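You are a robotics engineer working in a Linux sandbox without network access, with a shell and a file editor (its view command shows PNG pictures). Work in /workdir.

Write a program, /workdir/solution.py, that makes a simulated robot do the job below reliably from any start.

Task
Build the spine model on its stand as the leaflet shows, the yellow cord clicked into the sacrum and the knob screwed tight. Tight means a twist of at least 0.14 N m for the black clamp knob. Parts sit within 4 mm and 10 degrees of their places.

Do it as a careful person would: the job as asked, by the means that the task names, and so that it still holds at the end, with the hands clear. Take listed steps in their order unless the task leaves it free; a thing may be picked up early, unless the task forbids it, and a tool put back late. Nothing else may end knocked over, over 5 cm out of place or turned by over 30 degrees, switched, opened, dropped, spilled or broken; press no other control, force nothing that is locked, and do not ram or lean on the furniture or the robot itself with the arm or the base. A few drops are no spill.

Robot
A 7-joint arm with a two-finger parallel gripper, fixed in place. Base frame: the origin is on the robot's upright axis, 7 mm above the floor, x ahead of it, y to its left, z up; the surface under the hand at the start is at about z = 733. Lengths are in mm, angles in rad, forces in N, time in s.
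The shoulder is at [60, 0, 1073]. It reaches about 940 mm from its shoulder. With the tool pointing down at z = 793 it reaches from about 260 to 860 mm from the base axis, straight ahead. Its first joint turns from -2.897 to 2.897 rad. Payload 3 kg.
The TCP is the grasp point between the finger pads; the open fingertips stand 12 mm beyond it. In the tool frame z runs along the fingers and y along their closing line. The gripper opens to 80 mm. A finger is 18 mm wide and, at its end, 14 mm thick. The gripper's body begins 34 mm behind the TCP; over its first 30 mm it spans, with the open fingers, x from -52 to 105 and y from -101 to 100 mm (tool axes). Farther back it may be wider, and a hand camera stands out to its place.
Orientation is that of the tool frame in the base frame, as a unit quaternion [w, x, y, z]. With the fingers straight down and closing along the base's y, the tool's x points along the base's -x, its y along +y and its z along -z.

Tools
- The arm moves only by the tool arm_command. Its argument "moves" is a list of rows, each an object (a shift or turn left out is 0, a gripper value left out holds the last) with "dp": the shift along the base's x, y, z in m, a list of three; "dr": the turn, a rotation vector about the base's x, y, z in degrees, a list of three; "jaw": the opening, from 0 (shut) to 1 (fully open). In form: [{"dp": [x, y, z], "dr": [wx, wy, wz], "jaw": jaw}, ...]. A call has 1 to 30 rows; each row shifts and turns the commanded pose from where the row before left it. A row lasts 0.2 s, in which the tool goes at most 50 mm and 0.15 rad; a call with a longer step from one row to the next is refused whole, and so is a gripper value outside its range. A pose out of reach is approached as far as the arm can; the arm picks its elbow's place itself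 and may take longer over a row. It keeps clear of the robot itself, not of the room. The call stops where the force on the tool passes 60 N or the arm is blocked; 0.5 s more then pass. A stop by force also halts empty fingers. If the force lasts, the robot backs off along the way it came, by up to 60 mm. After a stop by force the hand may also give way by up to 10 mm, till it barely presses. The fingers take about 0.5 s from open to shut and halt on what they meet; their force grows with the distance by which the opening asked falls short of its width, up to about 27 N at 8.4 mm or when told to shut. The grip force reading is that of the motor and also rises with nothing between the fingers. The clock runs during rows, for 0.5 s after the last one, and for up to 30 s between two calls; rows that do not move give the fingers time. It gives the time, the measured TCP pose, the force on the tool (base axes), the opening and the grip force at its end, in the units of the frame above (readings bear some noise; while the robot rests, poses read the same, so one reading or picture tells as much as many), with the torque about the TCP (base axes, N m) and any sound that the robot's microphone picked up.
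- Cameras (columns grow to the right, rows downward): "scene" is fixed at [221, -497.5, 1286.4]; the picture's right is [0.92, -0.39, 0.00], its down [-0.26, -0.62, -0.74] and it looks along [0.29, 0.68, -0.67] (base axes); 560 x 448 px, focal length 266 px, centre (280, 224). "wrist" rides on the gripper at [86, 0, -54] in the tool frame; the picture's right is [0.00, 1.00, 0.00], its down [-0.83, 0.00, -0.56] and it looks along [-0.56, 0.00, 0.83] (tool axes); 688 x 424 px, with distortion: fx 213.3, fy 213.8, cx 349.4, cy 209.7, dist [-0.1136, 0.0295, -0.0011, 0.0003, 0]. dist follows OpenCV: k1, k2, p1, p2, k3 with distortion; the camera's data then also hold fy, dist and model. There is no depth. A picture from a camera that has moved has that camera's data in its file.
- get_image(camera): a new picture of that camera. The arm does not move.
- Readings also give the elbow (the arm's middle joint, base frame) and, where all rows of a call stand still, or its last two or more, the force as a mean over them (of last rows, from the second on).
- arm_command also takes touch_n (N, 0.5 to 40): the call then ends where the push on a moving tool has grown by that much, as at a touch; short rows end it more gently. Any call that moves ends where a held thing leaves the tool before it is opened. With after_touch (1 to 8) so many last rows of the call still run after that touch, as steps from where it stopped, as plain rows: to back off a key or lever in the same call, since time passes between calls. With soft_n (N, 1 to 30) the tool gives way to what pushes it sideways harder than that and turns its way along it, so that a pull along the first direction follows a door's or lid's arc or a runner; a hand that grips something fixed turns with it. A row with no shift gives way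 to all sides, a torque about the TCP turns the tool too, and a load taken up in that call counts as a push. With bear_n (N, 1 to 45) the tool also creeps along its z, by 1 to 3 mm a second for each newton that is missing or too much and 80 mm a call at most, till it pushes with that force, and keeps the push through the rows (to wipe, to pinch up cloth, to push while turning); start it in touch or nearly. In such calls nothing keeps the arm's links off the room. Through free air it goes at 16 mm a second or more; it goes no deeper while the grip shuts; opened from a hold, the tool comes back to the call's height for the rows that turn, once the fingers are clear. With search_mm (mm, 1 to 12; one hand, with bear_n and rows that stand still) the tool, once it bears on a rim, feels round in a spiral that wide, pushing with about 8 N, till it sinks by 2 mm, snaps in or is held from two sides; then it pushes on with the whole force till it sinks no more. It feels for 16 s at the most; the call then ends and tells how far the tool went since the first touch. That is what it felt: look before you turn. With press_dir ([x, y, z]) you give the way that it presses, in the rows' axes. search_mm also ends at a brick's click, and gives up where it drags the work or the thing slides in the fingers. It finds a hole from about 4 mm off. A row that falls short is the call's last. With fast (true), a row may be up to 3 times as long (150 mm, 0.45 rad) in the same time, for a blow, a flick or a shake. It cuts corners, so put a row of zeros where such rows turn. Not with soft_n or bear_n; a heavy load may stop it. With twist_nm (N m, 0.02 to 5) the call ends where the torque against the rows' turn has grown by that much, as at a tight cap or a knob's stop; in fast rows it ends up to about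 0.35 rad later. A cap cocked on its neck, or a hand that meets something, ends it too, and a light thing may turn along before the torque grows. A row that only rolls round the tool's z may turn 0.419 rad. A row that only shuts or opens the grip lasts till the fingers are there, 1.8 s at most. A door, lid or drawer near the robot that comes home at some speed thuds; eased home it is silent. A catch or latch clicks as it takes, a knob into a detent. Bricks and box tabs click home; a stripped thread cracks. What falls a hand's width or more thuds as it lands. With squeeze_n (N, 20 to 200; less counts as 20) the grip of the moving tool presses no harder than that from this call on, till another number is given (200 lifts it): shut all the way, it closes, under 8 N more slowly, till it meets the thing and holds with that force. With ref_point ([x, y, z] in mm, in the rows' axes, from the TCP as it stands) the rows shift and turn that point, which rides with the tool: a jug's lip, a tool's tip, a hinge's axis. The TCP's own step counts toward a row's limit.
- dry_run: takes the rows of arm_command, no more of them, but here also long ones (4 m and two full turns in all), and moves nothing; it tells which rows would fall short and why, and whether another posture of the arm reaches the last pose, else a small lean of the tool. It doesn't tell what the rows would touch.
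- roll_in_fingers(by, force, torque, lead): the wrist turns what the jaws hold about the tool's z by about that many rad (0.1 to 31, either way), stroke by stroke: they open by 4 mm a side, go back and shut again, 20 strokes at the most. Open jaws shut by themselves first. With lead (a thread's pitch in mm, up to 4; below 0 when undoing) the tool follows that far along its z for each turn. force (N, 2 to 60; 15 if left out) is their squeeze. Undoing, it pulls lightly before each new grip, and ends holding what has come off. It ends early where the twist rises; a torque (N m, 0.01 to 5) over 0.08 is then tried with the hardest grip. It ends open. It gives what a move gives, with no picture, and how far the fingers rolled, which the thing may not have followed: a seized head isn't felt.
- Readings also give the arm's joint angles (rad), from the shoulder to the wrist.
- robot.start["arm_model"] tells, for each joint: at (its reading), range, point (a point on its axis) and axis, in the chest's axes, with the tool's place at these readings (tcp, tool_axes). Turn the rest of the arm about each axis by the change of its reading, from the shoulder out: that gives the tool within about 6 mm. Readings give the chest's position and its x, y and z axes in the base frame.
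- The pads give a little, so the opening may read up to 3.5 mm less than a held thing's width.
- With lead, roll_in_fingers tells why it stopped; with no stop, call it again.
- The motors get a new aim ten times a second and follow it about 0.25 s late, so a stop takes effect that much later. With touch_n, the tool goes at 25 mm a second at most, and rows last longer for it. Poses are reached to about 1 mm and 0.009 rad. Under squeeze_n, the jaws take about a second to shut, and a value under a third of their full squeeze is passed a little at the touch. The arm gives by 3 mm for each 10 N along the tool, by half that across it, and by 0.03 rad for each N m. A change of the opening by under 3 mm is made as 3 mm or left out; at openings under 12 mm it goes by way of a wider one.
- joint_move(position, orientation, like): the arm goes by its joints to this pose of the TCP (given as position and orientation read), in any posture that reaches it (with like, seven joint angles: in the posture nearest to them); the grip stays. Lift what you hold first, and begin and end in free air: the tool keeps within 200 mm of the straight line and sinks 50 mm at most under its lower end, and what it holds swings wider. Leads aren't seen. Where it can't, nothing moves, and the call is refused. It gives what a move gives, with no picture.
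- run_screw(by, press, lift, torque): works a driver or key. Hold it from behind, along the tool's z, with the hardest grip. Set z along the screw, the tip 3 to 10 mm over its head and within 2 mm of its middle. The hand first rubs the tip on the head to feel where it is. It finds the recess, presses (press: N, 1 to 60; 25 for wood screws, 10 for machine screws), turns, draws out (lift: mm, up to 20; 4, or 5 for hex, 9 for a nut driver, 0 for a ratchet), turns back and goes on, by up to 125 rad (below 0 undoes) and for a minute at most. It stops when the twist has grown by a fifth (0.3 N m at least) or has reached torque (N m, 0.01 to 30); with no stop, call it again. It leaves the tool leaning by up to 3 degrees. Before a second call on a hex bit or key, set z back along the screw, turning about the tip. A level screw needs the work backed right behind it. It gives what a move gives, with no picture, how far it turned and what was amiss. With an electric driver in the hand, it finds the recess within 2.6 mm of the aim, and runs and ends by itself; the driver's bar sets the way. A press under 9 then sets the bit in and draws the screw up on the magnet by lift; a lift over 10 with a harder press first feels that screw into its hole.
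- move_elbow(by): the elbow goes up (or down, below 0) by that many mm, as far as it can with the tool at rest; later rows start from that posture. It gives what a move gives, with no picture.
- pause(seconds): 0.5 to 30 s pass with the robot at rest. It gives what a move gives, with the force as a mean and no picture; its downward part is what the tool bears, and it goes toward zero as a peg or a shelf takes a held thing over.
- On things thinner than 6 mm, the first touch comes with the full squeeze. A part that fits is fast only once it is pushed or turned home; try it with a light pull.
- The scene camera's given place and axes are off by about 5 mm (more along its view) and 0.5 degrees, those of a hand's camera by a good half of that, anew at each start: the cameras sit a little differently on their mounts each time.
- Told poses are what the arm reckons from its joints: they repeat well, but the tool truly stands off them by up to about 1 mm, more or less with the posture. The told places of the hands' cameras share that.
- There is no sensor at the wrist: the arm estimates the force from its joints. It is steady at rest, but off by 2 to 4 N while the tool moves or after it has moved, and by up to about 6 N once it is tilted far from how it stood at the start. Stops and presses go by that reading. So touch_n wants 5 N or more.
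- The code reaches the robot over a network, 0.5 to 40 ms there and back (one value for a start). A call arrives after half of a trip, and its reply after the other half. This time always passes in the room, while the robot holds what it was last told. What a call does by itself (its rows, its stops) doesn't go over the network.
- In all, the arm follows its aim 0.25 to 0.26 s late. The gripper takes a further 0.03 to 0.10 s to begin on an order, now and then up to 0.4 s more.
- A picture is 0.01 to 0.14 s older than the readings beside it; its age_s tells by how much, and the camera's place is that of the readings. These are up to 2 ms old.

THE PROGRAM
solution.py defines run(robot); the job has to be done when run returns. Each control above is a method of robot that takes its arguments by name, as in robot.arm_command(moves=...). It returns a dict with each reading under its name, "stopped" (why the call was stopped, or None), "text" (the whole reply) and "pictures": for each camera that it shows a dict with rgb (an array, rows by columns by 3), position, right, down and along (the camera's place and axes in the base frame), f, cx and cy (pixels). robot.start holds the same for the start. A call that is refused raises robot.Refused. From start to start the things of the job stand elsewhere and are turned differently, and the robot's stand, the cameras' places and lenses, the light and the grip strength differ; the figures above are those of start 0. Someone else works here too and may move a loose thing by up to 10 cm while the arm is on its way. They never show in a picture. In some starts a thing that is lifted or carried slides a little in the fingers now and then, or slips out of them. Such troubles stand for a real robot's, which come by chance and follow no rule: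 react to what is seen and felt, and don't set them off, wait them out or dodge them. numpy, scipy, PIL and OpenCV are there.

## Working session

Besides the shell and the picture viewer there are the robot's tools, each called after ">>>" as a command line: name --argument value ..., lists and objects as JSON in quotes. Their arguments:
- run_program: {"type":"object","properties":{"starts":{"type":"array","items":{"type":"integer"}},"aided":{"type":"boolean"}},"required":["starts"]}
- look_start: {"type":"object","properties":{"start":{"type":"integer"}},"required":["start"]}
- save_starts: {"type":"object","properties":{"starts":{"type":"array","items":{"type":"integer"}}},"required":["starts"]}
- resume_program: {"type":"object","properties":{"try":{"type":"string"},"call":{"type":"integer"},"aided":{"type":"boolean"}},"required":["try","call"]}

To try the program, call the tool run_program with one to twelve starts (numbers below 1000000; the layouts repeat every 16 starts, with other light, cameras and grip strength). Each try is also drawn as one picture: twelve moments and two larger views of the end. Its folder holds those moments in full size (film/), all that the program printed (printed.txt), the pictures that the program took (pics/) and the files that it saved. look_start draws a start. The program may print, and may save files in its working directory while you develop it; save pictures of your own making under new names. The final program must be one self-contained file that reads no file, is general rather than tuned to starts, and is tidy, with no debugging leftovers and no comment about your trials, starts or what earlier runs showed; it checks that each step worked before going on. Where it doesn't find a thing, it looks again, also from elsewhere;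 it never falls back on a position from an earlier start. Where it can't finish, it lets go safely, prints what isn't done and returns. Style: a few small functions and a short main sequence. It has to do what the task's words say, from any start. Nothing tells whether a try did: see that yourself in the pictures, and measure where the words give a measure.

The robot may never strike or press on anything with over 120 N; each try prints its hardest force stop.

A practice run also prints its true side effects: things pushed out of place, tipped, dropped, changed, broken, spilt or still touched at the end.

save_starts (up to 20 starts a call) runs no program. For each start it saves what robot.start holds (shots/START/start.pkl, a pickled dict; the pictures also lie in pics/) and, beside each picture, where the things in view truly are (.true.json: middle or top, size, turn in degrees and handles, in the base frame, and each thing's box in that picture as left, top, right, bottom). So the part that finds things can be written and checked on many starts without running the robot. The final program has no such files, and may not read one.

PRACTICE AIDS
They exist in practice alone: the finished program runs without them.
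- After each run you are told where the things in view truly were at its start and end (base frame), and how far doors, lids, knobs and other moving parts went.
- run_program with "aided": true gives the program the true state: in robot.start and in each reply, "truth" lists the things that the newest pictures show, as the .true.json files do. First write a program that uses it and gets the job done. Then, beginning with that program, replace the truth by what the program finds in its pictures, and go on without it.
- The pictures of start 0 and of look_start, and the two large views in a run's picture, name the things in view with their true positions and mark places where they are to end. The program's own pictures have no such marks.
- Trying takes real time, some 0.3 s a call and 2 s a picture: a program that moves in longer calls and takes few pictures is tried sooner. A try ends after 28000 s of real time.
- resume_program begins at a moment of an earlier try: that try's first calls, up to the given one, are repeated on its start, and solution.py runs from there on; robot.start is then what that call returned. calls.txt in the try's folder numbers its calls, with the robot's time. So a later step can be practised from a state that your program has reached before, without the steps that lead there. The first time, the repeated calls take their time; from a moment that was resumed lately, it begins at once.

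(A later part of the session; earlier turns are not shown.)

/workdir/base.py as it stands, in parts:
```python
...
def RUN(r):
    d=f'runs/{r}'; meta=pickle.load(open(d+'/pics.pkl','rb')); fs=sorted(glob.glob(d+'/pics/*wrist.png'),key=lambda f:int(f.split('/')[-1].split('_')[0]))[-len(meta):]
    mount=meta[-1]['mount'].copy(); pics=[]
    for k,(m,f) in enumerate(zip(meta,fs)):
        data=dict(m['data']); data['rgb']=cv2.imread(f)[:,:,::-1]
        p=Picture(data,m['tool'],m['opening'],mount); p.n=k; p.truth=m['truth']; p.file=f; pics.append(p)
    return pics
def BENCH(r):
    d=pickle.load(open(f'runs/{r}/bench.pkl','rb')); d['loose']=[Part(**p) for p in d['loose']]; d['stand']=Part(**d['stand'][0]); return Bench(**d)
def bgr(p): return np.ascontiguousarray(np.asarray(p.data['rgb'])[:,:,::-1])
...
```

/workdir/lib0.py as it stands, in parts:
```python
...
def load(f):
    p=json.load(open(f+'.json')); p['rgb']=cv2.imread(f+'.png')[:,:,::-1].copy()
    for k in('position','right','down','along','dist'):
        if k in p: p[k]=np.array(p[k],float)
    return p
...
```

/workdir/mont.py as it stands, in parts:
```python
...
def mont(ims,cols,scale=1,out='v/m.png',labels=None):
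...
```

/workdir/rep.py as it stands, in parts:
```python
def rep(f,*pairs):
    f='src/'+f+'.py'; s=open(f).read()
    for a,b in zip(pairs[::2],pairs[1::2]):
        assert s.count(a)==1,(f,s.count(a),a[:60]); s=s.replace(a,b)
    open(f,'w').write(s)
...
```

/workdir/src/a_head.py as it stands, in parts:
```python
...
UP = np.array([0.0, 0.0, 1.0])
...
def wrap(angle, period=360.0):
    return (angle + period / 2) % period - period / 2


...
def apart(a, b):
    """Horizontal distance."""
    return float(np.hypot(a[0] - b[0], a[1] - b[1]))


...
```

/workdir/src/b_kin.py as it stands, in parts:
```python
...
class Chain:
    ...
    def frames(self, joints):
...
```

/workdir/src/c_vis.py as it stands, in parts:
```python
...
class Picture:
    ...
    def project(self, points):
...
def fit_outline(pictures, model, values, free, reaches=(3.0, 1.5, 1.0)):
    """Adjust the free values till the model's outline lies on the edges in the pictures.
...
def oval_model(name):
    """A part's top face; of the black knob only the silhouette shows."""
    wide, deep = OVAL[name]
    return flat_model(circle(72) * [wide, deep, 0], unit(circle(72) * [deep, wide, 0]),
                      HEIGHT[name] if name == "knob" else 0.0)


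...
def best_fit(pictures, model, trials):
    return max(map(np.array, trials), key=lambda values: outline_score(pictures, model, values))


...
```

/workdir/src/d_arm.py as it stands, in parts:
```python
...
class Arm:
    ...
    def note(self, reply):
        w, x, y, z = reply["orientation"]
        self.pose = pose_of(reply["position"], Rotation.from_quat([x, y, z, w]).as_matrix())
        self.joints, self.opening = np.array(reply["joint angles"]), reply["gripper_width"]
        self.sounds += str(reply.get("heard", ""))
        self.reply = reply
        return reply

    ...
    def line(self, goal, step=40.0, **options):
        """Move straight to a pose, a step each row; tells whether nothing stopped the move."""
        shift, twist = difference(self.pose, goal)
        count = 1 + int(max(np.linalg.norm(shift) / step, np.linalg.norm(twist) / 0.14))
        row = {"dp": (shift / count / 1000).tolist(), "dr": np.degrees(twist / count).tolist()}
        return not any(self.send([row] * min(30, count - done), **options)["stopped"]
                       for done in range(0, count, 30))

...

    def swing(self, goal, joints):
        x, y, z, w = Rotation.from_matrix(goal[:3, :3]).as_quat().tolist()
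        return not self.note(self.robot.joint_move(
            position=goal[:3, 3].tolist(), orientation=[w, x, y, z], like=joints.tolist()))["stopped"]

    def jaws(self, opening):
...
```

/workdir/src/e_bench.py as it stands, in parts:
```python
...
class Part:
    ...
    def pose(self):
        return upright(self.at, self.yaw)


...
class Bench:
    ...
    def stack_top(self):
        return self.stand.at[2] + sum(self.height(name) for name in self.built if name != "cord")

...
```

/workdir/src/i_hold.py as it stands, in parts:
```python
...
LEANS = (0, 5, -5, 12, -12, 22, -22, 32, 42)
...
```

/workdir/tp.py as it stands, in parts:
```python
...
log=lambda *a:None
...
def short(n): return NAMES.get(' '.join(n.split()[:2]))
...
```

```bash
cd /workdir && cat src/i_hold.py src/j_fit.py dbg.py x7.py x8.py rep.py base.py lg.sh
```

```text
# ---------------------------------------------------------------- taking hold

# The TCP's place in the part's frame, the hand's yaws, the width between the pads (None: the
# oval's), how far the part's top may go under the rod's tip or the socket's rim, and a cost.
GRIPS = {"disc": [((0, 0, 3), (0, 180), 32.8, 12, 0), ((0, 0, 3), (90, -90), 47.5, 29, 3)],
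         "vertebra": [((0, 0, -8), (90, -90), None, 18, 0)],
         "sacrum": [((0, 11.3, -9), (0, 180), 57, 17, 0), ((0, 29, -9), (90, -90), 30, 8, 4)],
         "cord": [((0, 0, -16), (90, 75, 105), 10, -202, 0)],
         "knob": [((0, 0, -1), range(0, 360, 45), 28, -10, 0)]}
# Grips that are only good for bringing a part nearer.
ROUGH_GRIPS = {"disc": [((0, 0, 3), (30, -30, 150, -150), 37, 0, 2), ((0, 0, 3), (60, -60, 120, -120), 44, 0, 4)],
               "vertebra": [((x, 12, -8), (0, 180), 56, 0, 4) for x in (-18, 18)]
                           + [((0, 0, -6), (70, -70, 110, -110), None, 0, 3)]}
TURNS = {"disc": (0, 180), "cord": range(0, 360, 30), "knob": range(0, 360, 45)}  # that change nothing
LEANS = (0, 5, -5, 12, -12, 22, -22, 32, 42)
# Balls that cover a part, in its own frame.
BODY = {"disc": [(x, 0, -5, 17) for x in (-8, 8)], "knob": [(0, 0, -9, 16)],
        "vertebra": [(x, y, -12, 22) for x, y in ((-9, 0), (9, 0), (-24, 30), (24, 30), (0, 42))],
        "sacrum": [(x, 10, -25, 33) for x in (-24, 0, 24)],
        "cord": [(0, 0, -z, 8) for z in range(0, 231, 10)]}


@dataclass
class Hold:
    """How a part is taken, and where it goes."""
    part: Part
    grip: np.ndarray    # the tool's pose in the part's frame
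    width: float
    to_part: Way
    to_goal: Way
    picture: Picture = None     # of the part in the closed fingers

    def opening(self, margin):
        return min(self.width + 2 * margin, 80)

    def in_tool(self, points):
        return place(np.linalg.inv(self.grip), points)


def length_of(bench, name):
    return CORD_LENGTH * bench.scale if name == "cord" else bench.height(name)


def load_of(bench, part, grip):
    balls = np.array(BODY[part.kind]) * bench.scale
    return np.column_stack([place(np.linalg.inv(grip), balls[:, :3]), balls[:, 3]]).tolist()


def entry_pose(bench, name):
    """A part's pose where its lower end just meets the rod, or the cord's its socket."""
    yaw = bench.stand.yaw
    if name in VERTEBRAE:
        yaw += np.clip(wrap(bearing(bench.cord_top - bench.tip) - 90 - yaw), -6, 6)
    return upright((bench.socket if name == "cord" else bench.tip) + UP * length_of(bench, name), yaw)


def plan_hold(arm, bench, part, goals, grips, leans):
    """The best hold that can be taken at the part and brought to a goal, or None.

    goals gives, for a grip's depth, the part's poses on the way down, the lowest first."""
    posts, scale, ways = bench.posts(without=part), bench.scale, {}

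    def way(poses, opening, load):
        key = np.round(poses[0], 2).astype(str).tobytes()
        if key not in ways:
            ways[key] = way_to(arm.chain, bench, poses, posts, opening, load)
        return ways[key]

    best, least = None, np.inf
    for lean, ((x, y, z), yaws, width, depth, base) in product(leans, grips):
        base += abs(lean) / 6
        width = (width or 2 * OVAL[part.name][0]) * scale
        lowest = bench.z + 1.5 + 12 * np.cos(np.radians(lean)) + 9 * np.sin(np.radians(abs(lean)))
        for yaw, stops in product(yaws, goals(depth) if base + 1.5 < least else ()):
            grip = hand_pose([x * scale, y * scale, max(z, lowest - part.at[2])], yaw, lean)
            load = load_of(bench, part, grip)
            to_goal = way([stop @ grip for stop in stops], min(width + 12, 80), load)
            for spin in TURNS.get(part.kind, (0,)) if to_goal and base + to_goal.cost < least else ():
                grasp = upright(part.at, part.yaw + spin) @ grip
                to_part = way([shifted(grasp, UP * up) for up in (0, 30, 60)], min(width + 24, 80), load)
                if to_part and base + to_goal.cost + to_part.cost < least:
                    best, least = Hold(part, grip, width, to_part, to_goal), base + to_goal.cost + to_part.cost
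    return best


def plan_fitting(arm, bench, part):
    def goals(depth):
        entry = entry_pose(bench, part.name)
        sink = length_of(bench, part.name) + depth * bench.scale
        if part.name != "cord":
            sink = min(sink, bench.tip[2] - bench.stack_top())
        return [[shifted(entry, UP * up) for up in (-sink, 0, 22)]]
    return plan_hold(arm, bench, part, goals, GRIPS[part.kind], LEANS[:1] if part.name == "knob" else LEANS[:5])


def free_spots(arm, bench, without):
    """Places on the table within easy reach, the roomiest first."""
    posts = bench.posts(without)
    spots = [np.append(arm.chain.shoulder[:2], bench.z) + turn("z", azimuth) @ [radius, 0, 0]
             for radius in range(400, 701, 25) for azimuth in range(-80, 81, 3)]

    def room(spot):
        gaps = np.hypot(*(posts[:, :2] - spot[:2]).T) - posts[:, 2] - 70 * (posts[:, 3] > bench.z + 70)
        return min(gaps.min(), bench.inside(spot) - 20, 90) - apart(spot, without.at) / 40
    return sorted(spots, key=room, reverse=True)


def plan_fetching(arm, bench, part):
    spots = [spot + UP * bench.height(part.name) for spot in free_spots(arm, bench, part)[:9:4]]
    stops = [[upright(spot + UP * up, part.yaw + spin) for up in (0, 30, 60)] for spot in spots for spin in (0, 180)]
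    return plan_hold(arm, bench, part, lambda _: stops, GRIPS[part.kind] + ROUGH_GRIPS.get(part.kind, []), LEANS)


def pick_up(arm, bench, hold):
    """Take a part and lift it clear of its neighbours."""
    part, (grasp, near, above, _) = hold.part, hold.to_part.poses
    arm.jaws(hold.opening(12))
    travel(arm, bench, hold.to_part)
    if not still_there(bench, arm.picture(), part):
        raise Trouble(f"the {part.name} has been moved")
    arm.settle(near)
    if not arm.line(shifted(grasp, UP * 2), 5, touch_n=12):
        arm.line(above, 15)
        raise Trouble(f"the fingers met something beside the {part.name}")
    arm.settle(grasp)
    pose = grasp @ np.linalg.inv(hold.grip)
    arm.jaws(0)
    slip = (np.linalg.inv(grasp) @ arm.pose)[1, 3]
    hold.grip = np.linalg.inv(pose) @ shifted(arm.pose, -slip * arm.pose[:3, 1])
    log('grip', part.name, arm.opening, hold.width, hold.grip[:3, 3])
    if not -4.5 < arm.opening - hold.width < 2:
        arm.jaws(hold.opening(12))
        arm.line(above, 15)
        raise Trouble(f"the fingers did not close on the {part.name}")
    hold.width, hold.picture = arm.opening, arm.picture()
    bench.loose.remove(part)
    if part.name == "cord":
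        bench.loose.append(Part("holder", part.at))
    arm.load = load_of(bench, part, hold.grip)
    if not arm.shift(UP * 60, 12):
        raise Trouble(f"the {part.name} did not come up")


def still_there(bench, picture, part):
    if part.name == "cord":
        values, share = fit_outline([picture], pole_model(CORD_RADIUS * bench.scale, np.arange(16, 170, 5.0)),
                                    [*part.at, 0, 0], [0, 1], (1.5,))
        return share > 0.5
    found = locate(bench, picture, part, 4)
    log('still', part, found)
    return bool(found) and apart(found.at, part.at) < 3


def let_go(arm, hold):
    arm.jaws(hold.opening(6))
    arm.load = []


def put_down(arm, bench, hold, way):
    """Set the held part on the table at the foot of a way."""
    travel(arm, bench, way)
    arm.settle(shifted(way.poses[0], UP * 10))
    arm.line(shifted(way.poses[0], UP * -2), 1.5, touch_n=8)
    pose = arm.pose @ np.linalg.inv(hold.grip)
    let_go(arm, hold)
    hold.part.at[:2], hold.part.yaw = pose[:2, 3], bearing(pose[:3, 0])
    bench.loose.append(hold.part)
    arm.shift(UP * 60, 15)


# ---------------------------------------------------------------- building

def enter(arm, bench, hold, depth):
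    """Lower the held part into its fit by so much, trying all round if it lands on the rim."""
    goal = entry_pose(bench, hold.part.name) @ hold.grip
    mouth = hold.in_tool(UP * -length_of(bench, hold.part.name))
    for offset in [np.zeros(3), *circle(6) * 1.2, *circle(12) * 2.4]:
        arm.settle(shifted(goal, offset + UP * 3.5), mouth)
        arm.shift(UP * (goal[2, 3] - depth - arm.pose[2, 3]), 1.5, touch_n=8)
        sunk = goal[2, 3] - arm.pose[2, 3]
        log('enter', hold.part.name, offset, round(sunk, 1), arm.reply['force'])
        if sunk > 3:
            return
        arm.shift(UP * (sunk + 3), 5)
    raise Trouble(f"the {hold.part.name} did not go on")


def thread(arm, bench, hold):
    """Put a part over the rod as far as the hand can go, and let it slide home."""
    enter(arm, bench, hold, 8)
    level = hold.to_goal.poses[0][2, 3]
    arm.shift(UP * (level - arm.pose[2, 3]), 3, touch_n=14)
    log('thread', hold.part.name, round(arm.pose[2, 3] - level, 1), arm.reply['force'])
    let_go(arm, hold)


def plug_cord(arm, bench, hold):
    enter(arm, bench, hold, 8)
    level, arm.sounds = hold.to_goal.poses[0][2, 3], ""
    arm.shift(UP * (level + 4 - arm.pose[2, 3]), 2, touch_n=15)
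    while "snap" not in arm.sounds and "click" not in arm.sounds:
        if arm.reply["force"][2] > 50 or arm.pose[2, 3] < level - 22:
            raise Trouble("the cord did not click in")
        arm.shift(UP * -3, 1)
    let_go(arm, hold)


def screw_knob(arm, bench, hold):
    enter(arm, bench, hold, 8)
    for _ in range(4):
        reply = arm.note(arm.robot.roll_in_fingers(by=20, force=20, torque=0.2, lead=1.0))
        log(reply["text"])
        if reply["fingers rolled"] != reply["fingers rolled"] or reply["stopped"]:
            break
    arm.load = []


def inspect(arm, bench, name):
    top = np.append(bench.tip[:2], bench.stack_top())
    if name == "cord":
        bench.cord_top = measure_cord(arm, bench, bench.socket + UP * 202 * bench.scale, 150)
    elif name == "sacrum":
        pictures = look_round(arm, bench, bench.tip, 4)
        guess = place(upright(top, bench.stand.yaw), [0, CORD_OFFSET * bench.scale, 0])
        holes = [find_hole(picture, guess, 4, 5.6 * bench.scale) for picture in pictures]
        log('socket', guess, holes)
        bench.socket = np.mean([hole for hole in holes if hole is not None], 0)
    else:
        arm.picture()


def fit(arm, bench, name):
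    part = find(arm, bench, name)
    hold = plan_fitting(arm, bench, part)
    if not hold:
        hold = plan_fetching(arm, bench, part)
        if not hold:
            raise Trouble(f"the {name} is out of reach")
        pick_up(arm, bench, hold)
        put_down(arm, bench, hold, hold.to_goal)
        return
    pick_up(arm, bench, hold)
    travel(arm, bench, hold.to_goal)
    arm.picture()
    if arm.opening < hold.width - 3:
        raise Trouble("lost")
    {"cord": plug_cord, "knob": screw_knob}.get(name, thread)(arm, bench, hold)
    bench.built.append(name)
    arm.shift(UP * (bench.tip[2] + 22 - arm.pose[2, 3]), 15)
    inspect(arm, bench, name)




import pickle as _pk, time as _tm
np.set_printoptions(precision=2,suppress=True,linewidth=220)
_CALLS=[-1]; _PICS=[]; _LOG=open('log.txt','w'); _T0=_tm.time(); _TRUTH={}
def log(*a): print(*a,file=_LOG,flush=True)
def _picture(self):
    _CALLS[0]+=1
    o=self.robot.get_image(camera="wrist"); data=o["pictures"]["wrist"]; _TRUTH['t']=o.get('truth')
    _PICS.append(dict(data={k:v for k,v in data.items() if k!='rgb'},tool=self.pose,opening=self.opening,mount=self.mount.copy(),truth=o.get('truth')))
    _pk.dump(_PICS,open('pics.pkl','wb')); log('   pic',len(_PICS)-1)
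    p=Picture(data,self.pose,self.opening,self.mount); p.n=len(_PICS)-1
    return p
Arm.picture=_picture
_note=Arm.note
def _n(self,r):
    _CALLS[0]+=1
    _note(self,r)
    extra={k:(v if not isinstance(v,str) else v[:70]) for k,v in r.items() if k not in('time','position','force','moment','gripper_width','finger_force','stopped','text','pictures','truth','orientation','joint angles','elbow','chest position','chest axes','arm_model','mean force') and not k.startswith('joints')}
    log("   >",_CALLS[0],r["time"],'(%d)'%(_tm.time()-_T0),r['position'],'F',r['force'],'Mz',r['moment'][2],'w',r['gripper_width'],'q',self.joints,extra or '')
    return r
Arm.note=_n
def save(arm,bench):
    log('STEP',len(bench.built),'call',_CALLS[0])
    d={k:v for k,v in bench.__dict__.items()}; d['loose']=[p.__dict__ for p in bench.loose]; d['stand']=[bench.stand.__dict__]
    _pk.dump(d,open('bench.pkl','wb')); _pk.dump((d,arm.mount),open('state%d.pkl'%_CALLS[0],'wb'))
def restore(robot,run,call):
    arm=Arm(robot); d,m=_pk.load(open(f'/workdir/runs/{run}/state{call}.pkl','rb')); arm.mount[:]=m; _CALLS[0]=call
    d['loose']=[Part(**p) for p in d['loose']]; d['stand']=Part(**d['stand'][0]); return arm,Bench(**d)
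import traceback
def run(robot):
    arm=Arm(robot)
    bench,pictures=survey(arm); log(bench.z,bench.scale,bench.stand)
    calibrate(arm,bench,pictures); log(bench.z,bench.scale,bench.stand,arm.mount[:3,3],np.degrees(Rotation.from_matrix(arm.mount[:3,:3]).as_rotvec()))
    measure_rod(arm,bench); n=0
    while len(bench.built)<10:
        save(arm,bench)
        try: fit(arm,bench,ORDER[len(bench.built)])
        except Trouble as e:
            print(e); log('TROUBLE',e); n+=1; arm.picture()
            if n>3 or arm.load: break
    arm.picture()
def still_there(*a): return True
def screw_knob(arm, bench, hold):
    goal = entry_pose(bench, "knob") @ hold.grip
    arm.settle(shifted(goal, UP * 3))
    arm.shift(UP*-10,1.5,touch_n=8); log(arm.reply['text'][:700], goal[2,3]-arm.pose[2,3])
    arm.send([{}]*3, bear_n=8, search_mm=3); log(arm.reply['text'][:900], goal[2,3]-arm.pose[2,3])
    arm.picture()
    for _ in range(4):
        reply = arm.note(arm.robot.roll_in_fingers(by=12, force=20, torque=0.2, lead=1.0))
        log({k:v for k,v in reply.items() if isinstance(v,str) and k!='text'}, goal[2,3]-arm.pose[2,3]); arm.picture()
        if 'twist' in reply["text"] or 'tight' in reply['text']: break
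    arm.load = []
def run(robot):
    arm,bench=restore(robot,'012_start13',505)
    fit(arm,bench,'knob'); rise(arm,bench)
def rep(f,*pairs):
    f='src/'+f+'.py'; s=open(f).read()
    for a,b in zip(pairs[::2],pairs[1::2]):
        assert s.count(a)==1,(f,s.count(a),a[:60]); s=s.replace(a,b)
    open(f,'w').write(s)
def fn(f,name,text):
    "replace a top-level def/class"
    import re
    f='src/'+f+'.py'; s=open(f).read()
    m=re.search(r'^(def|class) '+name+r'\b.*?(?=^\S|\Z)',s,re.S|re.M); assert m,name
    s=s[:m.start()]+(text.strip('\n')+'\n\n\n' if text.strip() else '')+s[m.end():]; open(f,'w').write(s)
import glob,sys,time,pickle,json
exec(''.join(open(f).read() for f in sorted(glob.glob('src/*.py'))))
from mont import mont
np.set_printoptions(precision=2,suppress=True,linewidth=220)
def START(n): return pickle.load(open(f'shots/{n}/start.pkl','rb'))
def RUN(r):
    d=f'runs/{r}'; meta=pickle.load(open(d+'/pics.pkl','rb')); fs=sorted(glob.glob(d+'/pics/*wrist.png'),key=lambda f:int(f.split('/')[-1].split('_')[0]))[-len(meta):]
    mount=meta[-1]['mount'].copy(); pics=[]
    for k,(m,f) in enumerate(zip(meta,fs)):
        data=dict(m['data']); data['rgb']=cv2.imread(f)[:,:,::-1]
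        p=Picture(data,m['tool'],m['opening'],mount); p.n=k; p.truth=m['truth']; p.file=f; pics.append(p)
    return pics
def BENCH(r):
    d=pickle.load(open(f'runs/{r}/bench.pkl','rb')); d['loose']=[Part(**p) for p in d['loose']]; d['stand']=Part(**d['stand'][0]); return Bench(**d)
def bgr(p): return np.ascontiguousarray(np.asarray(p.data['rgb'])[:,:,::-1])
def log(*a): print(*a)
#!/bin/bash
# lg.sh run [regex]
grep -v '^   ' runs/$1/log.txt | grep -E "${2:-.}" | sed -E 's/Part\(name=//g; s/np.float64//g; s/at=array//g; s/array//g; s/([0-9]\.[0-9]{2})[0-9]+/\1/g; s/ +/ /g; s/[()]//g'
```

View /workdir/start0/pics/000_scene.png

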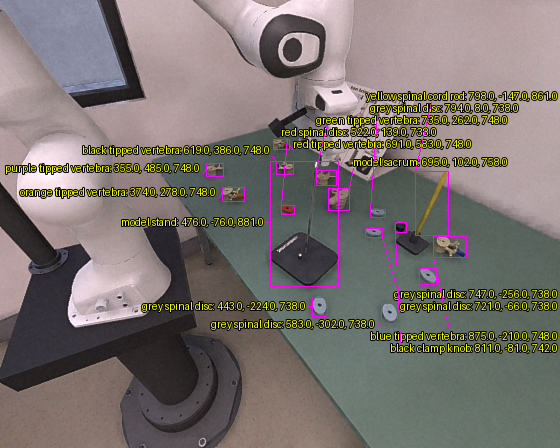

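```bash
cd /workdir && ls runs | tr '\n' ' '; echo; cat tp.py; cat ty.py; cat tr.py; cat mont.py; ls runs/015_start4 runs/015_start4/pics | head -60
```

```text
002_start1 003_start1 004_start1 005_start1 006_start1 008_start0 008_start3 010_start0 010_start3 011_start3 012_start13 013_start13 014_start13 015_start0 015_start1 015_start2 015_start3 015_start4 015_start5 
# offline planner check from the truth
from base import *
log=lambda *a:None
NAMES={'red tipped':'L5','orange tipped':'L4','green tipped':'L3','blue tipped':'L2','purple tipped':'L1','black tipped':'T12','grey spinal':'grey disc','red spinal':'red disc','model sacrum':'sacrum','yellow spinal':'cord','black clamp':'knob','model stand':'stand'}
def short(n): return NAMES.get(' '.join(n.split()[:2]))
def things(L):
    out=[]
    for f in glob.glob('shots/*/pics/*.true.json'):
        if int(f.split('/')[1])%16!=L: continue
        d=json.load(open(f)); d=d if isinstance(d,list) else d['things']
        for t in d:
            if short(t['name']) and all(apart(t['centre'],o['centre'])>20 for o in out): out.append(t)
    return out
def truth_bench(L):
    T=things(L); st=[t for t in T if t['name']=='model stand'][0]; s=st['size'][2]/294; z=st['foot_top_z'][0]
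    b=Bench(None,z,s,outline=np.array([[250,-700],[1100,-700],[1100,900],[250,900]],np.float32))
    for t in T:
        n=short(t['name']); k=kind_of(n); off={'stand':-10,'sacrum':-11.3,'vertebra':-22}.get(k,0)*s
        p=Part(n,place(upright([*t['centre'][:2],z+b.height(n)],t['yaw']),[0,off,0]),t['yaw'])
        if n=='stand': b.stand=p; b.tip=np.append(p.at[:2],z+294*s)
        else: b.loose.append(p)
    b.socket=place(b.stand.pose,np.array([0,28,50])*s); b.cord_top=b.socket+UP*202*s
    return b
class A: pass
if __name__=='__main__':
  for L in map(int,sys.argv[1:]):
    b=truth_bench(L); arm=A(); arm.chain=Chain(START(L)); out=[]; t0=time.time()
    for n in ORDER:
        ps=[p for p in b.loose if p.name==n]
        if not ps: out.append(n+':?'); b.built.append(n); continue
        p=min(ps,key=lambda p:apart(p.at,b.stand.at)); h=plan_fitting(arm,b,p); tag=''
        if not h:
            f=plan_fetching(arm,b,p); tag='F' if f else 'NOFETCH'
            if f:
                tag+='%d'%round(np.degrees(np.arcsin(f.grip[2,0]))); q=f.to_goal.poses[0]@np.linalg.inv(f.grip); p.at,p.yaw=q[:3,3],bearing(q[:3,0]); h=plan_fitting(arm,b,p)
        out.append(n[:4]+':'+tag+('/NONE' if not h else '%s%s(%.0f,%.0f)'%('l%d'%round(np.degrees(np.arcsin(h.grip[2,0]))) if abs(h.grip[2,0])>.01 else '', 'W' if abs(h.width/b.scale-47.5)<.01 or abs(h.width/b.scale-30)<.01 else '',h.to_part.cost,h.to_goal.cost)))
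        b.loose.remove(p); b.built.append(n)
        if n=='cord': b.loose.append(Part('holder',p.at))
    print(L,'%ds'%(time.time()-t0),' '.join(out),flush=True)
from tp import *
def table(r,every=True):
    meta=pickle.load(open(f'runs/{r}/pics.pkl','rb')); last=None; known={}
    for k,m in enumerate(meta):
        T=m['truth'] or []; st=[t for t in T if t['name']=='model stand']
        if not st: continue
        st=st[0]
        for t in T:
            n=short(t['name'])
            if n and n not in('stand','cord') and apart(t['centre'],st['centre'])<30 and t['foot_top_z'][0]<st['foot_top_z'][1]-5:
                known[np.abs((t['foot_top_z'][0]-st['foot_top_z'][0])/(st['size'][2]/294)-np.cumsum([16,50]+[10,26]*6)).argmin()]=n[:2]+':%d'%wrap(t['yaw']-st['yaw'],180 if 'disc' in n else 360)+('t%d'%t['tilt'] if t['tilt'] else '')
        s=' '.join(known[i] for i in sorted(known))
        if s!=last and every: print(k,s)
        last=s
    if not every: print(r,last)
if __name__=='__main__':
    for r in sys.argv[1:]: table(r,len(sys.argv)==2)
from tp import *
import re
def rows(r):
    b=BENCH(r); meta=pickle.load(open(f'runs/{r}/pics.pkl','rb')); L=open(f'runs/{r}/log.txt').read().split('\n'); out=[]; known={}
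    for i,l in enumerate(L):
        if l.startswith('grip'): g=np.array(re.search(r'\[(.*)\]',l).group(1).split(),float)
        if l.startswith('thread'):
            pos=np.array(eval(re.search(r'(\[.*?\])',L[i-1]).group(1))); k=int([x for x in L[i:] if x.startswith('   pic')][0].split()[1]); name=' '.join(l.split('[')[0].split()[1:-1])
            R=turn('z',b.stand.yaw); off=((pos-b.tip)@R-g)[:2]
            T=meta[k]['truth']; st=[t for t in T if t['name']=='model stand'][0]; before=dict(known)
            for t in T:
                n=short(t['name'])
                if n and n not in('stand','cord') and apart(t['centre'],st['centre'])<30:
                    known[int(np.abs((t['foot_top_z'][0]-st['foot_top_z'][0])/b.scale-np.cumsum([16,50]+[10,26]*6)).argmin())]=int(wrap(t['yaw']-st['yaw'],180))
            out.append((name,off,known[max(known)],[known[j]-before[j] for j in sorted(before)]))
    return out
if __name__=='__main__':
    for r in sys.argv[1:]:
        print(r,' | '.join('%s %.1f,%.1f y%d %s'%(n[:2],*o,y,('K%d'%max(d,key=abs) if d and max(map(abs,d))>1 else '')) for n,o,y,d in rows(r)[:9]))
import sys,cv2,numpy as np,glob
def mont(ims,cols,scale=1,out='v/m.png',labels=None):
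    ims=[cv2.resize(i,None,fx=scale,fy=scale,interpolation=cv2.INTER_CUBIC if scale>1 else cv2.INTER_AREA) for i in ims]
    h=max(i.shape[0] for i in ims); w=max(i.shape[1] for i in ims); rows=-(-len(ims)//cols)
    M=np.zeros((rows*h,cols*w,3),np.uint8)
    for k,i in enumerate(ims):
        if i.ndim==2: i=np.dstack([i]*3)
        i=np.ascontiguousarray(i)
        if labels: cv2.putText(i,str(labels[k]),(3,14),0,0.5,(0,255,255),1)
        M[k//cols*h:k//cols*h+i.shape[0],k%cols*w:k%cols*w+i.shape[1]]=i
    cv2.imwrite(out,M)
if __name__=='__main__':
    # mont.py dir cols scale [crop=x0,y0,x1,y1] names...
    d,cols,scale=sys.argv[1],int(sys.argv[2]),float(sys.argv[3]); names=sys.argv[4:]; c=None
    if names[0].startswith('crop='): c=list(map(int,names.pop(0)[5:].split(',')))
    fs=[f for n in names for f in sorted(glob.glob(f'{d}/{n}*.png'))]
    ims=[cv2.imread(f) for f in fs]
    if c: ims=[i[c[1]:c[3],c[0]:c[2]] for i in ims]
    mont(ims,cols,scale,labels=[f.split('/')[-1][:-4] for f in fs])
runs/015_start4:
bench.pkl
calls.txt
film
film.png
log.txt
pics
pics.pkl
printed.txt
solution.py
state116.pkl
state146.pkl
state174.pkl
state202.pkl
state230.pkl
state269.pkl
state301.pkl
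state333.pkl
state36.pkl
state75.pkl

runs/015_start4/pics:
000_scene.json
000_scene.png
000_wrist.json
000_wrist.png
002_wrist.json
002_wrist.png
004_wrist.json
004_wrist.png
007_wrist.json
007_wrist.png
009_wrist.json
009_wrist.png
011_wrist.json
011_wrist.png
014_wrist.json
014_wrist.png
016_wrist.json
016_wrist.png
018_wrist.json
018_wrist.png
021_wrist.json
021_wrist.png
023_wrist.json
023_wrist.png
026_wrist.json
026_wrist.png
028_wrist.json
028_wrist.png
031_wrist.json
031_wrist.png
036_wrist.json
036_wrist.png
038_wrist.json
038_wrist.png
041_wrist.json
041_wrist.png
043_wrist.json
043_wrist.png
```

```bash
cd /workdir && for s in 0 1 2 3; do echo == $s; tail -5 runs/015_start$s/printed.txt | cut -c1-300; tail -4 runs/015_start$s/log.txt | cut -c1-260; tail -2 runs/015_start$s/calls.txt | cut -c1-420; done
```

```text
== 0
           ~~~~~~~~~~~~^^
Refused: it found no way there; nothing moved
grip L5 54.8 55.35140122368574 [17.1  11.86 -7.62]
   pic 41
   > 184 231.0 (219) [669.8, 581.2, 812.5] F [-2.4, -1.6, -1.6] Mz -0.25 w 54.8 q [ 0.75  1.15  0.01  1.03 -0.06  0.58 -3.04] 
   > 185 233.3 (221) [670.1, 580.9, 1096.6] F [-0.4, -0.1, -1.1] Mz -0.06 w 53.0 q [ 0.75  0.85  0.03  0.84 -0.06  1.06 -3.05] 
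184 231.0 s arm_command
185 233.3 s arm_command
== 1
    rise(arm, bench)
    ~~~~^^^^^^^^^^^^
  File "solution.py", line 821, in rise
    raise Trouble("the way up is not free")
<run_path>.Trouble: the way up is not free
745.4505748115849 0.9646884499563081 Part(name='stand', at=array([ 681.96, -228.63,  760.89]), yaw=np.float64(226.26912927005196))
   > 17 25.0 (31) [360.2, 520.0, 1154.8] F [-1.1, 1.2, -0.8] Mz 0.11 w 80.1 q [ 1.03  0.28  0.01  1.45 -0.    1.63  0.  ] 
   > 18 25.9 (32) [359.9, 519.7, 1180.2] F [0.2, 1.2, -1.6] Mz 0.06 w 80.1 q [ 1.03  0.28  0.02  1.38 -0.    1.69  0.  ] 
   > 19 27.2 (33) [360.6, 520.1, 1220.0] F [-0.7, 1.7, -0.4] Mz -0.03 w 80.1 q [ 1.03  0.32  0.02  1.23 -0.01  1.81  0.  ] 
18 25.9 s arm_command
19 27.2 s arm_command
== 2
    calibrate(arm,bench,pictures); log(bench.z,bench.scale,bench.stand,arm.mount[:3,3],np.degrees(Rotation.from_matrix(arm.mount[:3,:3]).as_rotvec()))
    ~~~~~~~~~^^^^^^^^^^^^^^^^^^^^
  File "solution.py", line 977, in calibrate
    raise Trouble("the disc could not be measured")
<run_path>.Trouble: the disc could not be measured
   pic 10
   > 25 38.6 (43) [539.2, 135.9, 804.1] F [-0.2, 2.9, -1.7] Mz 0.05 w 79.9 q [-0.03  0.39  0.27  2.39 -0.28  0.39 -2.76] 
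   pic 11
disc Part(name='grey disc', at=array([538.16, 139.7 , 752.45]), yaw=np.float64(161.21256028366028)) [538.22 139.62 753.85 160.22   1.02] 0.18055555555555555
25 38.6 s arm_command
26 38.6 s get_image
== 3
the fingers met something beside the sacrum
the fingers met something beside the sacrum
the fingers met something beside the sacrum
the sacrum did not go on
   > 218 243.4 (246) [858.2, 86.7, 1081.9] F [3.2, 0.2, -1.3] Mz 0.06 w 30.2 q [ 0.06  0.8   0.11  0.9  -0.13  1.25 -2.92] 
TROUBLE the sacrum did not go on
   pic 29
   pic 30
219 243.4 s get_image
220 243.4 s get_image
```

```bash
cd /workdir && sed -n '/STEP 2/,/STEP 4/p' runs/015_start4/log.txt | cut -c1-200 | sed -E 's/q \[[^]]*\]//'
```

```text
STEP 2 call 116
   > 117 167.1 (152) [687.1, 195.9, 1091.2] F [2.1, 0.3, -2.4] Mz 0.02 w 22.1  
   > 118 168.5 (153) [731.8, 265.2, 1090.9] F [1.2, 1.3, -2.1] Mz 0.14 w 22.1  
   > 119 170.7 (154) [787.8, 287.3, 803.2] F [1.3, 0.4, 1.2] Mz 0.0 w 22.1  
   pic 34
look_at Part(name='grey disc', at=array([805.7 , 227.5 , 750.96]), yaw=np.float64(178.4861695975419)) Part(name='grey disc', at=array([807.41, 229.24, 750.96]), yaw=np.float64(-2.206948142372841))
   > 121 172.9 (157) [787.1, 286.2, 801.5] F [0.9, -0.1, -0.1] Mz 0.19 w 71.0  
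   > 122 174.2 (158) [808.5, 230.0, 816.1] F [0.8, 0.7, -1.1] Mz 0.02 w 71.0  
   pic 35
still Part(name='grey disc', at=array([807.41, 229.24, 750.96]), yaw=np.float64(-2.206948142372841)) Part(name='grey disc', at=array([807.59, 229.03, 750.96]), yaw=np.float64(-3.318071269376513))
   > 124 175.4 (159) [806.8, 228.7, 785.9] F [1.0, 0.5, -1.0] Mz 0.11 w 71.0  
   > 125 176.1 (160) [807.3, 229.5, 786.0] F [1.7, 0.4, -0.7] Mz 0.01 w 71.0  
   > 126 178.0 (161) [807.1, 229.3, 757.7] F [2.0, 1.1, 0.0] Mz 0.11 w 71.0  
   > 127 178.7 (161) [808.7, 229.4, 756.8] F [1.5, 1.2, -0.7] Mz -0.02 w 71.0  
   > 128 180.2 (162) [807.2, 229.3, 756.1] F [2.4, 1.5, 1.0] Mz 0.15 w 71.0  
   > 129 181.6 (163) [807.4, 229.2, 755.9] F [1.6, 1.8, 2.2] Mz 0.01 w 47.5  
grip grey disc 47.5 47.43174081370723 [-0.   -0.04  4.94]
   pic 36
   > 131 183.4 (166) [806.7, 229.2, 814.9] F [0.9, 1.4, -1.6] Mz 0.14 w 47.5  
   > 132 185.6 (168) [749.3, 211.3, 1106.0] F [0.5, 1.9, -1.3] Mz 0.04 w 47.5  
   > 133 188.2 (170) [671.6, 157.9, 1105.9] F [0.4, -0.7, -0.6] Mz -0.04 w 47.5  
   > 134 188.9 (171) [671.1, 158.5, 1073.3] F [1.7, 0.1, 0.8] Mz 0.05 w 47.5  
   pic 37
   > 136 189.9 (172) [671.7, 158.1, 1051.0] F [-0.4, 1.4, -2.0] Mz 0.02 w 47.5  
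   > 137 190.7 (173) [672.4, 158.7, 1053.1] F [0.3, 1.0, -1.7] Mz 0.01 w 47.5  
   > 138 191.4 (174) [670.7, 158.5, 1053.6] F [0.9, 1.0, -0.8] Mz -0.02 w 47.5  
   > 139 192.1 (175) [671.7, 157.7, 1053.0] F [1.0, 0.4, -1.1] Mz 0.11 w 47.5  
   > 140 192.8 (176) [671.6, 157.8, 1053.0] F [1.0, 0.5, -1.1] Mz 0.12 w 47.5  
   > 141 193.6 (176) [671.5, 159.4, 1053.1] F [0.6, 0.4, -1.1] Mz 0.1 w 47.5  
   > 142 195.7 (179) [671.3, 159.3, 1040.7] F [0.8, 1.7, -0.2] Mz 0.02 w 47.5  
enter grey disc [0. 0. 0.] 8.8 [0.8, 1.7, -0.2]
   > 143 198.2 (182) [671.5, 159.2, 1011.1] F [1.9, 0.8, -1.6] Mz 0.03 w 47.5  
thread grey disc 0.4 [1.9, 0.8, -1.6]
   > 144 199.2 (183) [671.5, 159.2, 1011.1] F [2.0, 0.9, -1.3] Mz 0.05 w 59.5  {'heard': 'thud'}
   > 145 200.5 (184) [671.2, 159.3, 1057.1] F [0.4, 0.7, -1.6] Mz 0.12 w 59.5  
   pic 38
STEP 3 call 146
   > 147 201.4 (185) [671.3, 159.4, 1090.4] F [0.2, 1.0, -1.3] Mz 0.06 w 59.5  
   > 148 205.3 (188) [643.3, 492.1, 1091.1] F [0.3, 0.9, -0.9] Mz 0.19 w 59.5  
   > 149 207.2 (189) [642.9, 491.6, 817.4] F [-0.4, 1.2, -1.5] Mz 0.11 w 59.5  
   pic 39
look_at Part(name='L5', at=array([704.64, 482.72, 766.93]), yaw=np.float64(94.19051532269087)) Part(name='L5', at=array([705.04, 485.09, 766.93]), yaw=np.float64(94.77913539472922))
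   > 151 208.5 (191) [642.7, 490.3, 816.4] F [0.5, 1.7, -1.5] Mz 0.1 w 78.5  
   > 152 209.6 (192) [704.7, 485.9, 820.1] F [0.1, 2.4, -0.4] Mz -0.02 w 78.5  
   pic 40
still Part(name='L5', at=array([705.04, 485.09, 766.93]), yaw=np.float64(94.77913539472922)) Part(name='L5', at=array([705.15, 485.27, 766.93]), yaw=np.float64(94.20289898483445))
   > 154 210.7 (193) [706.1, 485.0, 788.5] F [1.3, 1.9, 0.5] Mz 0.12 w 78.5  
   > 155 211.4 (194) [704.5, 485.4, 787.6] F [1.1, 1.9, 0.2] Mz 0.09 w 78.5  
   > 156 212.1 (194) [704.6, 484.4, 789.7] F [1.1, 1.7, -0.5] Mz 0.02 w 78.5  
   > 157 212.9 (194) [705.3, 485.3, 788.9] F [1.0, 0.4, -1.1] Mz 0.17 w 78.5  
   > 158 214.6 (196) [705.2, 485.0, 760.9] F [0.3, 0.4, -1.3] Mz 0.18 w 78.5  
   > 159 215.5 (196) [704.7, 485.7, 758.2] F [0.0, 0.4, -2.0] Mz 0.05 w 78.5  
   > 160 216.2 (196) [705.3, 485.1, 759.3] F [-0.2, 0.2, -1.9] Mz 0.18 w 78.5  
   > 161 217.7 (198) [705.3, 485.1, 759.2] F [-0.3, 0.2, -1.8] Mz 0.19 w 53.5  
grip L5 53.5 54.1221126758512 [-0.   -0.26 -7.73]
   pic 41
   > 163 219.4 (200) [705.1, 484.7, 819.2] F [1.3, 0.7, -1.7] Mz 0.07 w 53.5  
   > 164 221.8 (203) [657.0, 449.4, 1105.6] F [0.5, 0.6, -1.5] Mz 0.1 w 53.5  
   > 165 226.2 (207) [671.7, 158.2, 1104.9] F [0.5, 0.9, -2.5] Mz 0.06 w 53.5  
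   > 166 226.9 (208) [671.8, 158.4, 1075.4] F [0.5, 0.9, -0.8] Mz 0.09 w 53.5  
   pic 42
   > 168 227.7 (209) [671.1, 158.6, 1055.9] F [0.8, -0.4, -1.0] Mz 0.13 w 53.5  
   > 169 228.4 (210) [671.1, 158.4, 1055.7] F [0.8, -0.3, -1.1] Mz 0.12 w 53.5  
   > 170 230.6 (212) [671.2, 158.4, 1045.0] F [2.7, 0.7, -1.8] Mz 0.18 w 53.5  
enter L5 [0. 0. 0.] 7.8 [2.7, 0.7, -1.8]
   > 171 233.7 (215) [671.5, 158.2, 1008.4] F [1.3, 1.3, 0.2] Mz 0.09 w 53.5  
thread L5 -0.2 [1.3, 1.3, 0.2]
   > 172 234.6 (218) [671.5, 158.1, 1008.4] F [1.2, 1.3, 0.2] Mz 0.08 w 65.5  {'heard': 'thud'}
   > 173 236.0 (219) [671.1, 158.0, 1055.7] F [1.2, 1.1, -2.0] Mz -0.07 w 65.5  
   pic 43
STEP 4 call 174
```

```bash
cd /workdir && cat > e1.py <<'EOF'
from rep import *
rep('d_arm','''    def swing(self, goal, joints):
        x, y, z, w = Rotation.from_matrix(goal[:3, :3]).as_quat().tolist()
        return not self.note(self.robot.joint_move(
            position=goal[:3, 3].tolist(), orientation=[w, x, y, z], like=joints.tolist()))["stopped"]
''','''    def swing(self, goal, joints, halvings=3):
        """Move by the joints, in shorter legs where the robot finds no way at once."""
        x, y, z, w = Rotation.from_matrix(goal[:3, :3]).as_quat().tolist()
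        try:
            return not self.note(self.robot.joint_move(
                position=goal[:3, 3].tolist(), orientation=[w, x, y, z], like=joints.tolist()))["stopped"]
        except self.robot.Refused as refusal:
            log('REFUSED', refusal, goal[:3, 3], joints)
            if not halvings:
                return self.line(goal, touch_n=12)
        half = (self.joints + joints) / 2
        via = self.chain.frames(half[None])[0, 6]
        via[2, 3] = max(via[2, 3], min(self.pose[2, 3], goal[2, 3]))
        return self.swing(via, half, halvings - 1) and self.swing(goal, joints, halvings - 1)
''')
rep('i_hold',''', ((0, 29, -9), (90, -90), 30, 8, 4)]''',']',
 'LEANS = (0, 5, -5, 12, -12, 22, -22, 32, 42)','LEANS = (0, 5, -5, 12, -12, 22, -22, 32, -32, 42)',
 'LEANS[:1] if part.name == "knob" else LEANS[:5]','LEANS[:1] if part.name == "knob" else LEANS')
EOF
python e1.py && (python tp.py 3 14 0 > /tmp/a.txt & python tp.py 1 2 10 > /tmp/b.txt; wait; cat /tmp/a.txt /tmp/b.txt)
```

```text
3 13s sacr:l22(0,1) cord:l-5(0,4) grey:(0,2) L5:F22(0,1) red :(0,2) L4:(0,1) grey:(0,2) L3:(0,1) grey:(0,2) L2:(0,1) grey:(0,2) L1:(0,1) grey:(0,2) T12:(0,1) knob:F22(0,1)
14 13s sacr:(0,1) cord:(0,1) grey:(0,2) L5:F32(0,1) red :(0,2) L4:(0,1) grey:(0,2) L3:(0,1) grey:(0,2) L2:(0,1) grey:(0,2) L1:(0,1) grey:(0,2) T12:(0,1) knob:F5(0,0)
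0 9s sacr:(0,1) cord:(0,2) grey:(1,2) L5:F22(0,0) red :(0,2) L4:(0,0) grey:(0,2) L3:(0,0) grey:(0,2) L2:l22(2,1) grey:(0,2) L1:(0,0) grey:(0,2) T12:(0,1) knob:(0,0)
1 18s sacr:(0,0) cord:(0,2) grey:(0,2) L5:(0,0) red :F32(0,2) L4:(0,0) grey:(0,2) L3:(0,0) grey:(0,2) L2:F22(0,0) grey:(0,2) L1:(0,0) grey:(0,2) T12:(0,1) knob:(0,1)
2 22s sacr:(0,1) cord:l5(0,0) grey:W(0,1) L5:l12(0,1) red :(0,2) L4:(0,0) grey:(0,2) L3:l-5(9,1) grey:F42(0,2) L2:(2,0) grey:(0,2) L1:(0,0) grey:F32(0,2) T12:(0,1) knob:(0,0)
10 5s sacr:(0,0) cord:(0,1) grey:l5(1,2) L5:(0,0) red :W(3,0) L4:(0,0) grey:(0,2) L3:(2,0) grey:(0,2) L2:(0,0) grey:F0(0,2) L1:l-12(0,0) grey:l-5(0,2) T12:(0,1) knob:(0,1)
```

```bash
cd /workdir && cat > ti.py <<'EOF'
# offline check of the stack inspection
from tp import *
import re
def go(r):
    b=BENCH(r); P=RUN(r); L=open(f'runs/{r}/log.txt').read().split('\n'); b.built=[]; out=[]; ims=[]
    for i,l in enumerate(L):
        if l.startswith('thread'):
            k=int([x for x in L[i:] if x.startswith('   pic')][0].split()[1]); name=' '.join(l.split('[')[0].split()[1:-1]); b.built.append(name)
            top=np.append(b.tip[:2],b.stack_top()); p=P[k]
            m=oval_model(name); v=best_fit([p],m,([*(top+UP*z),b.stand.yaw+y,b.scale] for y in range(-90,90,5) for z in (-2,0,2)))
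            v,share=fit_outline([p],m,v,[0,1,3,4],(2,1))
            st=[t for t in p.truth if t['name']=='model stand'][0]
            t=max([t for t in p.truth if short(t['name'])==name and apart(t['centre'],st['centre'])<30],key=lambda t:t['centre'][2])
            out.append('%s xy%.1f y%.0f/%.0f s%.2f sh%.2f'%(name[:2],apart(v,top),wrap(v[3]-b.stand.yaw,180),wrap(t['yaw']-st['yaw'],180),v[4]/b.scale,share))
            c=p.project(top).astype(int); ims.append(np.pad(bgr(p),((70,70),(70,70),(0,0)))[c[1]:c[1]+140,c[0]:c[0]+140])
    print(r,' | '.join(out)); return ims
ims=[go(r) for r in sys.argv[1:]]
mont(ims[0],5,2)
EOF
python ti.py 012_start13 015_start4 015_start5 015_start0
```

```text
012_start13 sa xy0.1 y-1/-1 s0.99 sh0.72 | gr xy1.6 y-3/-1 s0.99 sh0.82 | L5 xy0.4 y-1/-1 s0.99 sh0.94 | re xy1.1 y10/3 s1.03 sh0.72 | L4 xy0.4 y0/0 s1.00 sh0.97 | gr xy0.5 y-3/0 s0.97 sh0.75 | L3 xy0.6 y5/5 s1.00 sh0.85 | gr xy0.6 y-2/-1 s0.96 sh0.69 | L2 xy0.5 y0/0 s1.00 sh0.90 | gr xy0.9 y2/-1 s0.97 sh0.64 | L1 xy0.7 y-1/-1 s0.98 sh0.93 | gr xy0.5 y-0/0 s0.99 sh0.75 | T1 xy0.4 y-0/-1 s1.00 sh0.83
015_start4 sa xy1.2 y-17/0 s1.02 sh0.44 | gr xy0.8 y-6/-1 s1.03 sh0.82 | L5 xy0.6 y0/1 s1.01 sh0.94 | re xy0.9 y6/0 s1.03 sh0.67 | L4 xy0.4 y3/3 s1.02 sh0.93 | gr xy1.8 y-1/2 s1.02 sh0.82 | L3 xy1.5 y2/2 s1.01 sh0.93 | gr xy1.5 y-2/-1 s1.00 sh0.81 | L2 xy1.0 y2/2 s1.02 sh0.93
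015_start5 sa xy1.1 y3/3 s1.00 sh0.72 | gr xy1.0 y-0/2 s1.01 sh0.82 | L5 xy0.4 y2/2 s0.99 sh0.88 | re xy0.8 y1/-1 s1.05 sh0.74 | L4 xy0.3 y2/2 s0.99 sh0.88 | gr xy0.5 y5/-2 s1.03 sh0.69 | L3 xy0.3 y4/2 s0.99 sh0.88 | gr xy1.3 y-3/-1 s0.99 sh0.74 | L2 xy0.2 y1/1 s1.00 sh0.86
015_start0 sa xy1.3 y-4/-1 s1.03 sh0.60 | gr xy0.3 y-36/-9 s1.05 sh0.54
```

View /workdir/v/m.png

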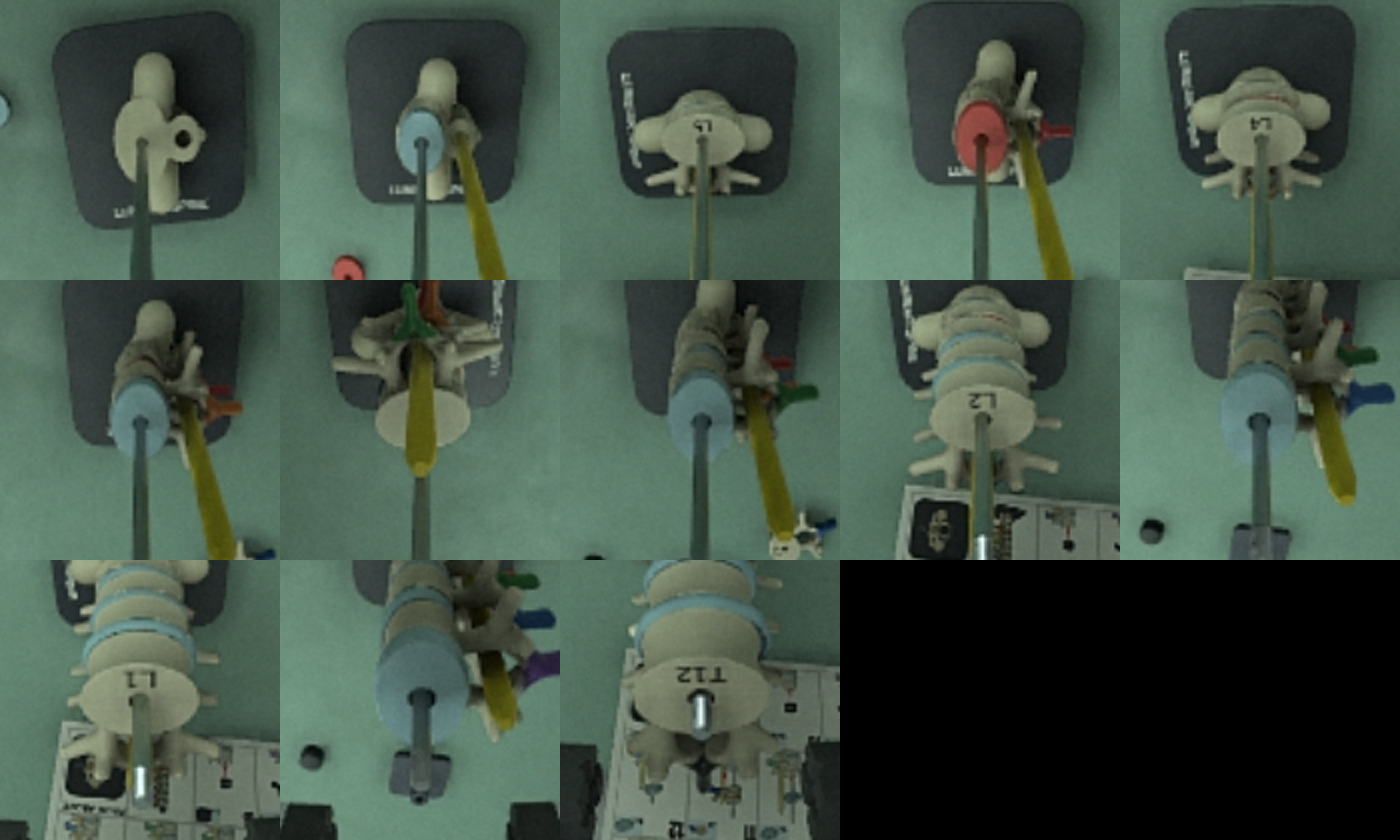

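```bash
cd /workdir && python - <<'EOF'
import pickle
m=pickle.load(open('runs/014_start13/pics.pkl','rb'))
for x in m[-6:]:
    print([t for t in x['truth'] if 'knob' in t['name']])
EOF
grep -A1 -B1 -E "twist|rolled" runs/014_start13/log.txt | cut -c1-420 | tail -14
```

```text
[{'name': 'black clamp knob', 'centre': [640.0, 154.0, 1028.0], 'size': [27.0, 27.0, 17.0], 'yaw': -146.0, 'tilt': 0, 'foot_top_z': [1020.0, 1037.0]}]
[{'name': 'black clamp knob', 'centre': [640.0, 154.0, 1026.0], 'size': [27.0, 27.0, 17.0], 'yaw': -113.0, 'tilt': 0, 'foot_top_z': [1018.0, 1035.0]}]
[{'name': 'black clamp knob', 'centre': [640.0, 154.0, 1024.0], 'size': [27.0, 27.0, 17.0], 'yaw': -80.0, 'tilt': 0, 'foot_top_z': [1016.0, 1033.0]}]
[{'name': 'black clamp knob', 'centre': [640.0, 154.0, 1023.0], 'size': [27.0, 27.0, 17.0], 'yaw': -46.0, 'tilt': 0, 'foot_top_z': [1014.0, 1031.0]}]
[{'name': 'black clamp knob', 'centre': [640.0, 154.0, 1022.0], 'size': [27.0, 27.0, 17.0], 'yaw': 122.0, 'tilt': 0, 'foot_top_z': [1013.0, 1031.0]}]
[{'name': 'black clamp knob', 'centre': [640.0, 154.0, 1022.0], 'size': [27.0, 27.0, 17.0], 'yaw': 122.0, 'tilt': 0, 'foot_top_z': [1013.0, 1031.0]}]
   pic 4
   > 537 734.3 (573) [639.5, 153.6, 1037.1] F [-0.4, -1.5, -0.3] Mz 0.11 w 41.0 q [0.18 0.18 0.08 1.93 0.   1.02 0.9 ] {'fingers rolled': 12.008, 'strokes': 5}
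{} 3.360211133211351
   pic 5
   > 539 780.0 (866) [638.9, 153.1, 1035.3] F [-0.8, 1.5, -1.3] Mz 0.1 w 40.7 q [0.15 0.18 0.11 1.94 0.01 1.01 0.32] {'fingers rolled': 12.008, 'strokes': 5}
{} 5.160211133211305
   pic 6
   > 541 826.4 (1210) [639.8, 153.5, 1033.3] F [-0.2, 0.1, -2.0] Mz 0.18 w 41.0 q [ 0.11  0.18  0.15  1.94  0.01  1.01 -0.25] {'fingers rolled': 12.008, 'strokes': 5}
{} 7.160211133211305
   pic 7
   > 543 849.2 (1407) [639.8, 153.5, 1032.2] F [-0.7, -0.2, -0.4] Mz -0.03 w 40.3 q [ 0.06  0.19  0.21  1.94 -0.    1.01 -1.05] {'fingers rolled': 3.334, 'strokes': 4}
{'stopped': 'the twist at the wrist rose to the torque asked for'} 8.260211133211214
   pic 8
```

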